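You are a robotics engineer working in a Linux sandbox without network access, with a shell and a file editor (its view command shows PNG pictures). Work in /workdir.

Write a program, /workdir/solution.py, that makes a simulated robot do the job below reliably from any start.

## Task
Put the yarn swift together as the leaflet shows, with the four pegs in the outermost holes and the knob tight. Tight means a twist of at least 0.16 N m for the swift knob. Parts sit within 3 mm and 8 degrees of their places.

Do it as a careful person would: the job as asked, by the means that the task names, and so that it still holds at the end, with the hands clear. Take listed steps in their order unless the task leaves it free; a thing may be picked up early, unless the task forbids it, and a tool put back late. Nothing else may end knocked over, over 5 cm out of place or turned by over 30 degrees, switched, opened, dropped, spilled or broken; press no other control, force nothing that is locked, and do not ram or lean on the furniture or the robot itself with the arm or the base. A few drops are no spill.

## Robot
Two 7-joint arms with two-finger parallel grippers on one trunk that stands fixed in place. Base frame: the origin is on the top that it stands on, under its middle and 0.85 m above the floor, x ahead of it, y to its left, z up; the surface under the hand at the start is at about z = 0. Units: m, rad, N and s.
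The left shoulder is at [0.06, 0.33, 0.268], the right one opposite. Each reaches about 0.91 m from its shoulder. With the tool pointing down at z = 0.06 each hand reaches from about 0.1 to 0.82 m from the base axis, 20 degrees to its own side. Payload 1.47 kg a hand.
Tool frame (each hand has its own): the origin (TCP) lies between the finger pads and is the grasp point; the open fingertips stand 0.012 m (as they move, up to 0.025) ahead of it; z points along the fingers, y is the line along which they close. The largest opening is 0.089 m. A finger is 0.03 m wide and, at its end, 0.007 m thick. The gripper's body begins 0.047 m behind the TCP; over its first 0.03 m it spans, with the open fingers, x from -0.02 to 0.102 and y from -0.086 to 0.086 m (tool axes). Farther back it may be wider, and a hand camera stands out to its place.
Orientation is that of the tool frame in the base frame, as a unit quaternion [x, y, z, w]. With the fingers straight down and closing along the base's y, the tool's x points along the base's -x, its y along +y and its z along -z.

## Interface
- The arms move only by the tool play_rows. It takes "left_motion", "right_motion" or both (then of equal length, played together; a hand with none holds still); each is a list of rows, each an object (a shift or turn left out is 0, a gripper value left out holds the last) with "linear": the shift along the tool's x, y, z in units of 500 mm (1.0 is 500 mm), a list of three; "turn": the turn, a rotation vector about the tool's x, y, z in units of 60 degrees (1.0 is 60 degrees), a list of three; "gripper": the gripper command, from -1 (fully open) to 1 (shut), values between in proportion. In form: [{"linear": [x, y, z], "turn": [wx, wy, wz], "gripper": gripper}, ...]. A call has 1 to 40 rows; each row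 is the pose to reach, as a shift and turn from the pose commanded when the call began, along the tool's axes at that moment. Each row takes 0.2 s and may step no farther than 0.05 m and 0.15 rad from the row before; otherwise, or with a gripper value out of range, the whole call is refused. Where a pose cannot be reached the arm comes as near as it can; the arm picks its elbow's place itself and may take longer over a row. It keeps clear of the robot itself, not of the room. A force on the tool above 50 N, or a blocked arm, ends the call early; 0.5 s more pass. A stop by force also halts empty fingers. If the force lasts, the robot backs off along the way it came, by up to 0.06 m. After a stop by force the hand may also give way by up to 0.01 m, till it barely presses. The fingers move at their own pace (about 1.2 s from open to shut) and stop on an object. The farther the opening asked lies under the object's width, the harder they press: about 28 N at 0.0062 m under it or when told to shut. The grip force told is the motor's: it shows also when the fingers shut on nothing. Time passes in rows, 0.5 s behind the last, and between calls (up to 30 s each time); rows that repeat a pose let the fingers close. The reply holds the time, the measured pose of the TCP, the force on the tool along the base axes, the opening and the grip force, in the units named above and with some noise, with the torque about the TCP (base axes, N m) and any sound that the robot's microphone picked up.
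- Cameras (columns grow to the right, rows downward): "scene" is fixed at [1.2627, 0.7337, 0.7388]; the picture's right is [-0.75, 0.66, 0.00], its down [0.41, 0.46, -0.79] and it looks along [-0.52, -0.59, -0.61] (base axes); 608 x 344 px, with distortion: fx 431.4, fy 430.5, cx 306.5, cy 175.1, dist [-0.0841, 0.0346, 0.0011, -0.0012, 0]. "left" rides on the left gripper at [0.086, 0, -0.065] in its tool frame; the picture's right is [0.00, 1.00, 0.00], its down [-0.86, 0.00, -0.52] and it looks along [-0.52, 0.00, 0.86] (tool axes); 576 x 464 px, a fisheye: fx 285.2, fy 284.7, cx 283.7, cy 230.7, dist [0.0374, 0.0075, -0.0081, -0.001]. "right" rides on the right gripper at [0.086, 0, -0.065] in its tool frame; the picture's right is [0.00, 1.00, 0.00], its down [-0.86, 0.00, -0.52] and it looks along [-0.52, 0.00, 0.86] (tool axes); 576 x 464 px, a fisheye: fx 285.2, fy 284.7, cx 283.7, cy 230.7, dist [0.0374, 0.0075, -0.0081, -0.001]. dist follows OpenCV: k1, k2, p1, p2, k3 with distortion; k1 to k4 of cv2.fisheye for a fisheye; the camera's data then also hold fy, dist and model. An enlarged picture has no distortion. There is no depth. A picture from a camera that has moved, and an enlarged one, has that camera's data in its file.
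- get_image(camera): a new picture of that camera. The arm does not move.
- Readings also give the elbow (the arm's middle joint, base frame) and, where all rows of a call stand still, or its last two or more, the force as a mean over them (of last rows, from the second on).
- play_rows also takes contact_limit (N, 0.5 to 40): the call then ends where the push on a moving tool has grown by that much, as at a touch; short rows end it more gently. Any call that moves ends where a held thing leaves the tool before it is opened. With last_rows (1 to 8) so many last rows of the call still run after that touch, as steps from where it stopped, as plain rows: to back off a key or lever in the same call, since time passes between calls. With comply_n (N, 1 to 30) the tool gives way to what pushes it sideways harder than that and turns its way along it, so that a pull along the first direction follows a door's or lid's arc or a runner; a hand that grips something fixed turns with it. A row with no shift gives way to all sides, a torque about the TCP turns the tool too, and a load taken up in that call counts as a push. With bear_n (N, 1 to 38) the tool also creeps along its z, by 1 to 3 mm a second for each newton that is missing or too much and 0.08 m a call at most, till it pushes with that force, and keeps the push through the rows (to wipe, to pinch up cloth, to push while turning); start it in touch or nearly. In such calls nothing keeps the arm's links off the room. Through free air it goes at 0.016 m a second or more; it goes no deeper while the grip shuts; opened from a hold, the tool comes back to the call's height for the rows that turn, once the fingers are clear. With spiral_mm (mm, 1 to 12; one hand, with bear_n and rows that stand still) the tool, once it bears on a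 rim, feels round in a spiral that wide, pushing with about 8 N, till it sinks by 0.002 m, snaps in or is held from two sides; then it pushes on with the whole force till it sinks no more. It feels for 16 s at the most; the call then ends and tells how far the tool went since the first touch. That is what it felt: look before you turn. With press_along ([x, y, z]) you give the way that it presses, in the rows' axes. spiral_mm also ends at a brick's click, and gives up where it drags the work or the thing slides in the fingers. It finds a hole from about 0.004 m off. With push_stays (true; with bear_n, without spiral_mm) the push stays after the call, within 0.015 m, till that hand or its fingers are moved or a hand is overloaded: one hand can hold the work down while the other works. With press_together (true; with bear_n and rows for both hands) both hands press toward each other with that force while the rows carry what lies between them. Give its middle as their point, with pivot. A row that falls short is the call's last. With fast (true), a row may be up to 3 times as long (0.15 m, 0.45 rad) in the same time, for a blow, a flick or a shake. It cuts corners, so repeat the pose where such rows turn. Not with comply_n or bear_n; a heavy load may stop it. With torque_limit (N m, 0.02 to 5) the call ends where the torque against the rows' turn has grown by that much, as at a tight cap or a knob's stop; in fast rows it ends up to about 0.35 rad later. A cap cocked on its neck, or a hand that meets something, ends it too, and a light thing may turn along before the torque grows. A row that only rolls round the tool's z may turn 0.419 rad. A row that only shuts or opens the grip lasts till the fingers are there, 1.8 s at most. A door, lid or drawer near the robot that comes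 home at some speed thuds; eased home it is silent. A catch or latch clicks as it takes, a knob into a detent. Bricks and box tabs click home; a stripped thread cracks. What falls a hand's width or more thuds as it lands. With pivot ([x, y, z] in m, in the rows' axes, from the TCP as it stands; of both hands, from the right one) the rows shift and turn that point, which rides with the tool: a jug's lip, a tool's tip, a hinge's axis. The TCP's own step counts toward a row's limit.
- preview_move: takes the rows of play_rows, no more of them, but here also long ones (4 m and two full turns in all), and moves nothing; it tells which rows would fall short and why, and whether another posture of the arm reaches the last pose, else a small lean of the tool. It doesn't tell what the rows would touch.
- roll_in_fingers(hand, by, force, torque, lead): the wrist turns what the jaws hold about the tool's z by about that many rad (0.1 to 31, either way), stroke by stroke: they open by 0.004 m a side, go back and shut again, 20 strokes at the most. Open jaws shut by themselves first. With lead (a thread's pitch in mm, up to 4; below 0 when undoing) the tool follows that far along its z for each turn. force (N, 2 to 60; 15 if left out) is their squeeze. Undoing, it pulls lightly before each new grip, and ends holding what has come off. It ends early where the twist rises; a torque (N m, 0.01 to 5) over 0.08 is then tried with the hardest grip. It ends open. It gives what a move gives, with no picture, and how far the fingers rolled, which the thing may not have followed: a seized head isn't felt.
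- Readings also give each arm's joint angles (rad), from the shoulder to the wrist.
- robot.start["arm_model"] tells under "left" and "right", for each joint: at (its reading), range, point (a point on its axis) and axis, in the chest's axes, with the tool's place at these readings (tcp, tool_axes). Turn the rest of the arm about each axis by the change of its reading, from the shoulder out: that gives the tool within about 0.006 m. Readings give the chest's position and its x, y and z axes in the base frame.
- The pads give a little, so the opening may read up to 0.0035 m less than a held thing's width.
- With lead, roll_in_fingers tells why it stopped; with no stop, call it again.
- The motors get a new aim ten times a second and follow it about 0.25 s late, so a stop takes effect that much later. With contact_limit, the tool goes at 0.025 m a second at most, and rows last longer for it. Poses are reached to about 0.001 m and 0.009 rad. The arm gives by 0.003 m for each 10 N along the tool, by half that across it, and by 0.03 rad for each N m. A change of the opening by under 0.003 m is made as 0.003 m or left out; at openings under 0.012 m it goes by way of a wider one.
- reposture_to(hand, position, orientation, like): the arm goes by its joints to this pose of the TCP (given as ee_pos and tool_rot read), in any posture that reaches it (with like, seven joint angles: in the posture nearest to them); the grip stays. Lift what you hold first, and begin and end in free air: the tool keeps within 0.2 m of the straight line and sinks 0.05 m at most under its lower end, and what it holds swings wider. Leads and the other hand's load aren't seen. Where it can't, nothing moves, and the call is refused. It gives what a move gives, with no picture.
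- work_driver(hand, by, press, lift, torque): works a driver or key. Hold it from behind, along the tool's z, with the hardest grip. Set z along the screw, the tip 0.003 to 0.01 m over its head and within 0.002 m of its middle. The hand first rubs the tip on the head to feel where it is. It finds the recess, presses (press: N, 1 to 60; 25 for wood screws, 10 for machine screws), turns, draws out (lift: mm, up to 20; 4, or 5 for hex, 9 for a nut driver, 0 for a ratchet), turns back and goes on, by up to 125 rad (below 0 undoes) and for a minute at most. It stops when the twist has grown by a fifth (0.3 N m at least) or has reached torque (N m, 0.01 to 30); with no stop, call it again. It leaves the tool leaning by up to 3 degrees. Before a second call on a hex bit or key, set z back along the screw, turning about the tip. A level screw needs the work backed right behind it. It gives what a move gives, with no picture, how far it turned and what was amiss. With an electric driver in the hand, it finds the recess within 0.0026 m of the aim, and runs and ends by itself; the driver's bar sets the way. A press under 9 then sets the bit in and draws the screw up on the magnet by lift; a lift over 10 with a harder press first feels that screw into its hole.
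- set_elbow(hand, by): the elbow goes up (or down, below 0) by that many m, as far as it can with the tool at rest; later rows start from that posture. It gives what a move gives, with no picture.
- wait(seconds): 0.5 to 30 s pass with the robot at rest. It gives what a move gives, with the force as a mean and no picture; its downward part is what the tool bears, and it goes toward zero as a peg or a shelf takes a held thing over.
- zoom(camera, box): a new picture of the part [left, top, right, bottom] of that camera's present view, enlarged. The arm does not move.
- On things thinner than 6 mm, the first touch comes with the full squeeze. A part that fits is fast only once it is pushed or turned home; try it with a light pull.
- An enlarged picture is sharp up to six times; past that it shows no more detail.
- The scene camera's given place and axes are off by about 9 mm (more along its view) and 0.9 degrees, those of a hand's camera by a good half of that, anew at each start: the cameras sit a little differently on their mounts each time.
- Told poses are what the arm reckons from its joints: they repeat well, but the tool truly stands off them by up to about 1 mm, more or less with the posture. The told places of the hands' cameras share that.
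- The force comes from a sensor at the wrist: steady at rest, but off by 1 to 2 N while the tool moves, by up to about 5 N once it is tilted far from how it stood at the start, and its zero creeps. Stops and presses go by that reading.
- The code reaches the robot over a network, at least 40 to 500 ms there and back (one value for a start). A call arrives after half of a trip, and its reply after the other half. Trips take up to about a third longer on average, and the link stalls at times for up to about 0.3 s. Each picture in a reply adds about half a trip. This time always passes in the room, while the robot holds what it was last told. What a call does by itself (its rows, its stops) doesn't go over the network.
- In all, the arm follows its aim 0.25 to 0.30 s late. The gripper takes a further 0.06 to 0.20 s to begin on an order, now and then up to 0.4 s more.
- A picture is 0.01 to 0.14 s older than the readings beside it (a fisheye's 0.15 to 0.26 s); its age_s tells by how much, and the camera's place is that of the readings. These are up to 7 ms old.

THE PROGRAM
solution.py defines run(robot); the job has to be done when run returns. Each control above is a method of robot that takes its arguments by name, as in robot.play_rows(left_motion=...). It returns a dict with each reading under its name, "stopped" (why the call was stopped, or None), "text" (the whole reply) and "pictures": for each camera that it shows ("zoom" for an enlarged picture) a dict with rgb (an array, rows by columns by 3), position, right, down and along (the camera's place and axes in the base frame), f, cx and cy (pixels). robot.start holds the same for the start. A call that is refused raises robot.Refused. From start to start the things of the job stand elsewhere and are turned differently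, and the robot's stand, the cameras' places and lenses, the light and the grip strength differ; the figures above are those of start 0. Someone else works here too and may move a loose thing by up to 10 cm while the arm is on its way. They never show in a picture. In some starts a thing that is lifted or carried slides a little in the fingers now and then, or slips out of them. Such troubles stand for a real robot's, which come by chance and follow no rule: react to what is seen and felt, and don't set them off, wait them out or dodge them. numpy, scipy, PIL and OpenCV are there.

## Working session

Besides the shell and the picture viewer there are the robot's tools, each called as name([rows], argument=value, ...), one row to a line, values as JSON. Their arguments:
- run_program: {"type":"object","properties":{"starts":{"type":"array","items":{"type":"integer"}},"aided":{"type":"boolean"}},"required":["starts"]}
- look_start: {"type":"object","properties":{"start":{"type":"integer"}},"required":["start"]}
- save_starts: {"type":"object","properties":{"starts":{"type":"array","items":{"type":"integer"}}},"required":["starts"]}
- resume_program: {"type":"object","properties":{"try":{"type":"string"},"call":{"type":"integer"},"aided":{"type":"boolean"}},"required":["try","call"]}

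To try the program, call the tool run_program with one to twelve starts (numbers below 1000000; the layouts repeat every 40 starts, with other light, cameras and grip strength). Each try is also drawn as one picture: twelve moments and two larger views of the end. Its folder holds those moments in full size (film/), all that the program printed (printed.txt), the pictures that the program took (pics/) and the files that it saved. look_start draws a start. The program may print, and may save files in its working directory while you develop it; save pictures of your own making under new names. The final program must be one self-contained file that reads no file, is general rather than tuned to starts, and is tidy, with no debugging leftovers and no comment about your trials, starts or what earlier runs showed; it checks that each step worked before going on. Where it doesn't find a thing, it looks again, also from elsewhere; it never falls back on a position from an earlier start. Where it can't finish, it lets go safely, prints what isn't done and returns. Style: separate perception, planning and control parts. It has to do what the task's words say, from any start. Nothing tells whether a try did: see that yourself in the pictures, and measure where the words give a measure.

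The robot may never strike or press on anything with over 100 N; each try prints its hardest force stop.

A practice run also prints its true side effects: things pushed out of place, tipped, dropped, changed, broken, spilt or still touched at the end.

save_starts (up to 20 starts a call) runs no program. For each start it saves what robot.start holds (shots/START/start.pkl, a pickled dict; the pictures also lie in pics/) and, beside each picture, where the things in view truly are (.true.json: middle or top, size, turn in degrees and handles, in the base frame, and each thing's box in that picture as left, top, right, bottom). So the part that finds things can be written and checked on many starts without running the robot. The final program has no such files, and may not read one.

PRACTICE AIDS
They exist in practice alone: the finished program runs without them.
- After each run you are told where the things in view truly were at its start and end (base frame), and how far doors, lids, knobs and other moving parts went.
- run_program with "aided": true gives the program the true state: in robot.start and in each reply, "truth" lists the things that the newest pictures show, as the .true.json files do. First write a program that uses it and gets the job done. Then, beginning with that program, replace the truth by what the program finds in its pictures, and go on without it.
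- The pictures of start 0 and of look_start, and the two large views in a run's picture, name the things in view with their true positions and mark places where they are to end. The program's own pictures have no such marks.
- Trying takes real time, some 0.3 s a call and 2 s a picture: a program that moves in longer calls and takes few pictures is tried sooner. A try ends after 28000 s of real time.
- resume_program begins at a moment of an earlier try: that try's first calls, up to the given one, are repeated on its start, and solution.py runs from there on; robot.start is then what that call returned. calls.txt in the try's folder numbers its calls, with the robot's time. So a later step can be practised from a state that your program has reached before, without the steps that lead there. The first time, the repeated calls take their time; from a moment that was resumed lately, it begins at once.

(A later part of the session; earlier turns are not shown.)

```bash
cd /workdir && for d in runs/036_* runs/037_*; do echo "$d: $(grep -c roll_in $d/calls.txt) rolls; last: $(grep roll_in $d/calls.txt | tail -1 | cut -c1-260)"; done; ls runs/037_start349/film | tail -4; cmp solution.py runs/037_start349/solution.py && cmp solution.py runs/036_start311/solution.py && echo same
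python3 - <<'E'
import glob
from PIL import Image, ImageDraw
ds=sorted(glob.glob('runs/036_*')+glob.glob('runs/037_*'))
M=Image.new('RGB',(4*400,3*262))
for i,d in enumerate(ds):
    f=Image.open(d+'/film.png').convert('RGB')
    fs=sorted(glob.glob(d+'/film/*'))
    c=[x for x in fs if 'end' not in x.split('/')[-1]]
    im=Image.open(c[-1]).convert('RGB') if c else f.crop((960,410,1280,590))
    w,h=im.size; im=im.crop((int(w*.15),int(h*.1),int(w*.85),int(h*.92))).resize((400,262),Image.LANCZOS)
    ImageDraw.Draw(im).text((4,4),d.split('start')[1],fill='yellow'); M.paste(im,(i%4*400,i//4*262))
M.save('ends.png')
E
```

```text
runs/036_start270: 3 rolls; last: 219 455.1 s roll_in_fingers
runs/036_start278: 3 rolls; last: 224 500.8 s roll_in_fingers
runs/036_start311: 3 rolls; last: 219 460.5 s roll_in_fingers
runs/036_start321: 3 rolls; last: 201 497.4 s roll_in_fingers
runs/036_start335: 3 rolls; last: 196 510.0 s roll_in_fingers
runs/037_start292: 3 rolls; last: 237 490.9 s roll_in_fingers
runs/037_start327: 3 rolls; last: 212 469.6 s roll_in_fingers
runs/037_start340: 3 rolls; last: 229 432.4 s roll_in_fingers
runs/037_start349: 3 rolls; last: 248 503.9 s roll_in_fingers
runs/037_start356: 3 rolls; last: 231 487.6 s roll_in_fingers
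08_297s.png
09_476s.png
10_624s.png
11_745s.png
same
```

View /workdir/ends.png

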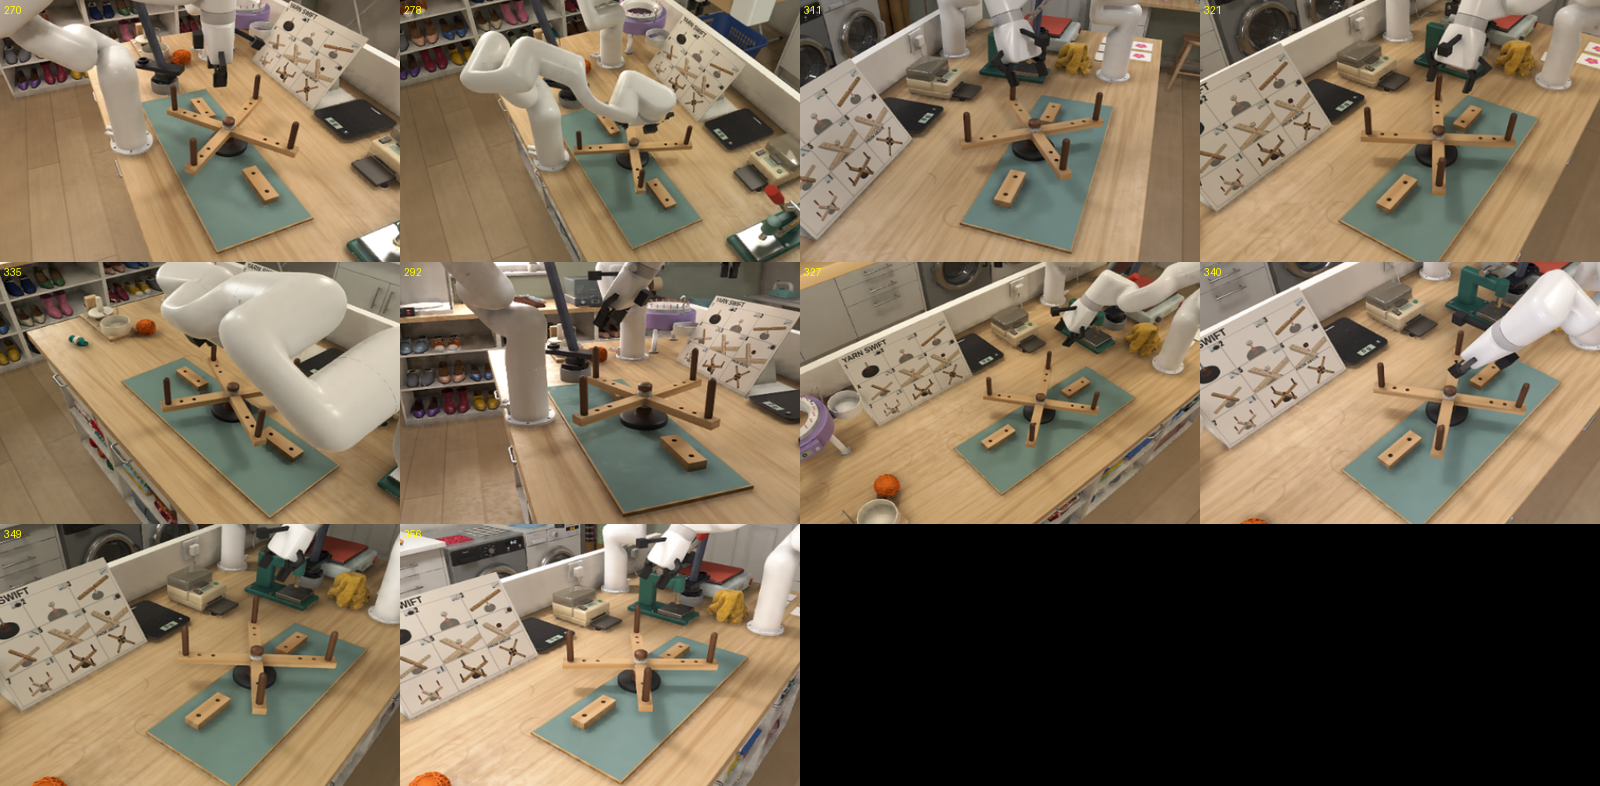

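```bash
cd /workdir && grep -h " roll " runs/033_start*/log.txt | cut -c1-230; echo; grep -n -i "debug\|pickle\|open(\|truth\|TODO\|log.txt\|earlier\|imwrite" solution.py | head; grep -n "^import\|^from" solution.py; sed -n 1,16p solution.py; awk 'length>120' solution.py | wc -l; md5sum solution.py
```

```text
  356    . roll l [0.6494, 0.1868, 0.1253] F [0.1, 0.0, -0.4] w 0.0503   fingers rolled: 18.85 | strokes: 7
  422    . roll l [0.6497, 0.1865, 0.1243] F [-0.1, 0.1, -0.7] w 0.0507   fingers rolled: 15.708 | strokes: 6
  460    . roll l [0.6501, 0.1867, 0.1212] F [0.5, -0.1, 0.1] w 0.0503  the twist at the wrist rose to the torque asked for fingers rolled: 3.176 | strokes: 4
  399    . roll r [0.3263, -0.2385, 0.1242] F [0.2, 0.3, -0.2] w 0.0506   fingers rolled: 19.548 | strokes: 7
  465    . roll r [0.3274, -0.2384, 0.1229] F [0.0, 0.4, 0.2] w 0.0509   fingers rolled: 15.708 | strokes: 6
  494    . roll r [0.3274, -0.2383, 0.1208] F [0.0, 0.6, 0.1] w 0.0506  the twist at the wrist rose to the torque asked for fingers rolled: 2.548 | strokes: 3

7:import contextlib
8:import copy
9:import itertools
10:from dataclasses import dataclass, field
12:import cv2
13:import numpy as np
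14:from scipy.spatial.transform import Rotation
"""Puts the yarn swift together: washer, both arms, washer, knob, then the four pegs.

The file has four parts: the kit's dimensions, perception (pictures to poses), planning (poses to
arm postures) and control (postures to robot calls, and the job itself).
Poses are 4 x 4 matrices in the base frame; units are m, rad and N.
"""
import contextlib
import copy
import itertools
from dataclasses import dataclass, field

import cv2
import numpy as np
from scipy.spatial.transform import Rotation

# ======================================================================================
0
b22285bc0e911dbf10d4245c1403a4ff  solution.py
```

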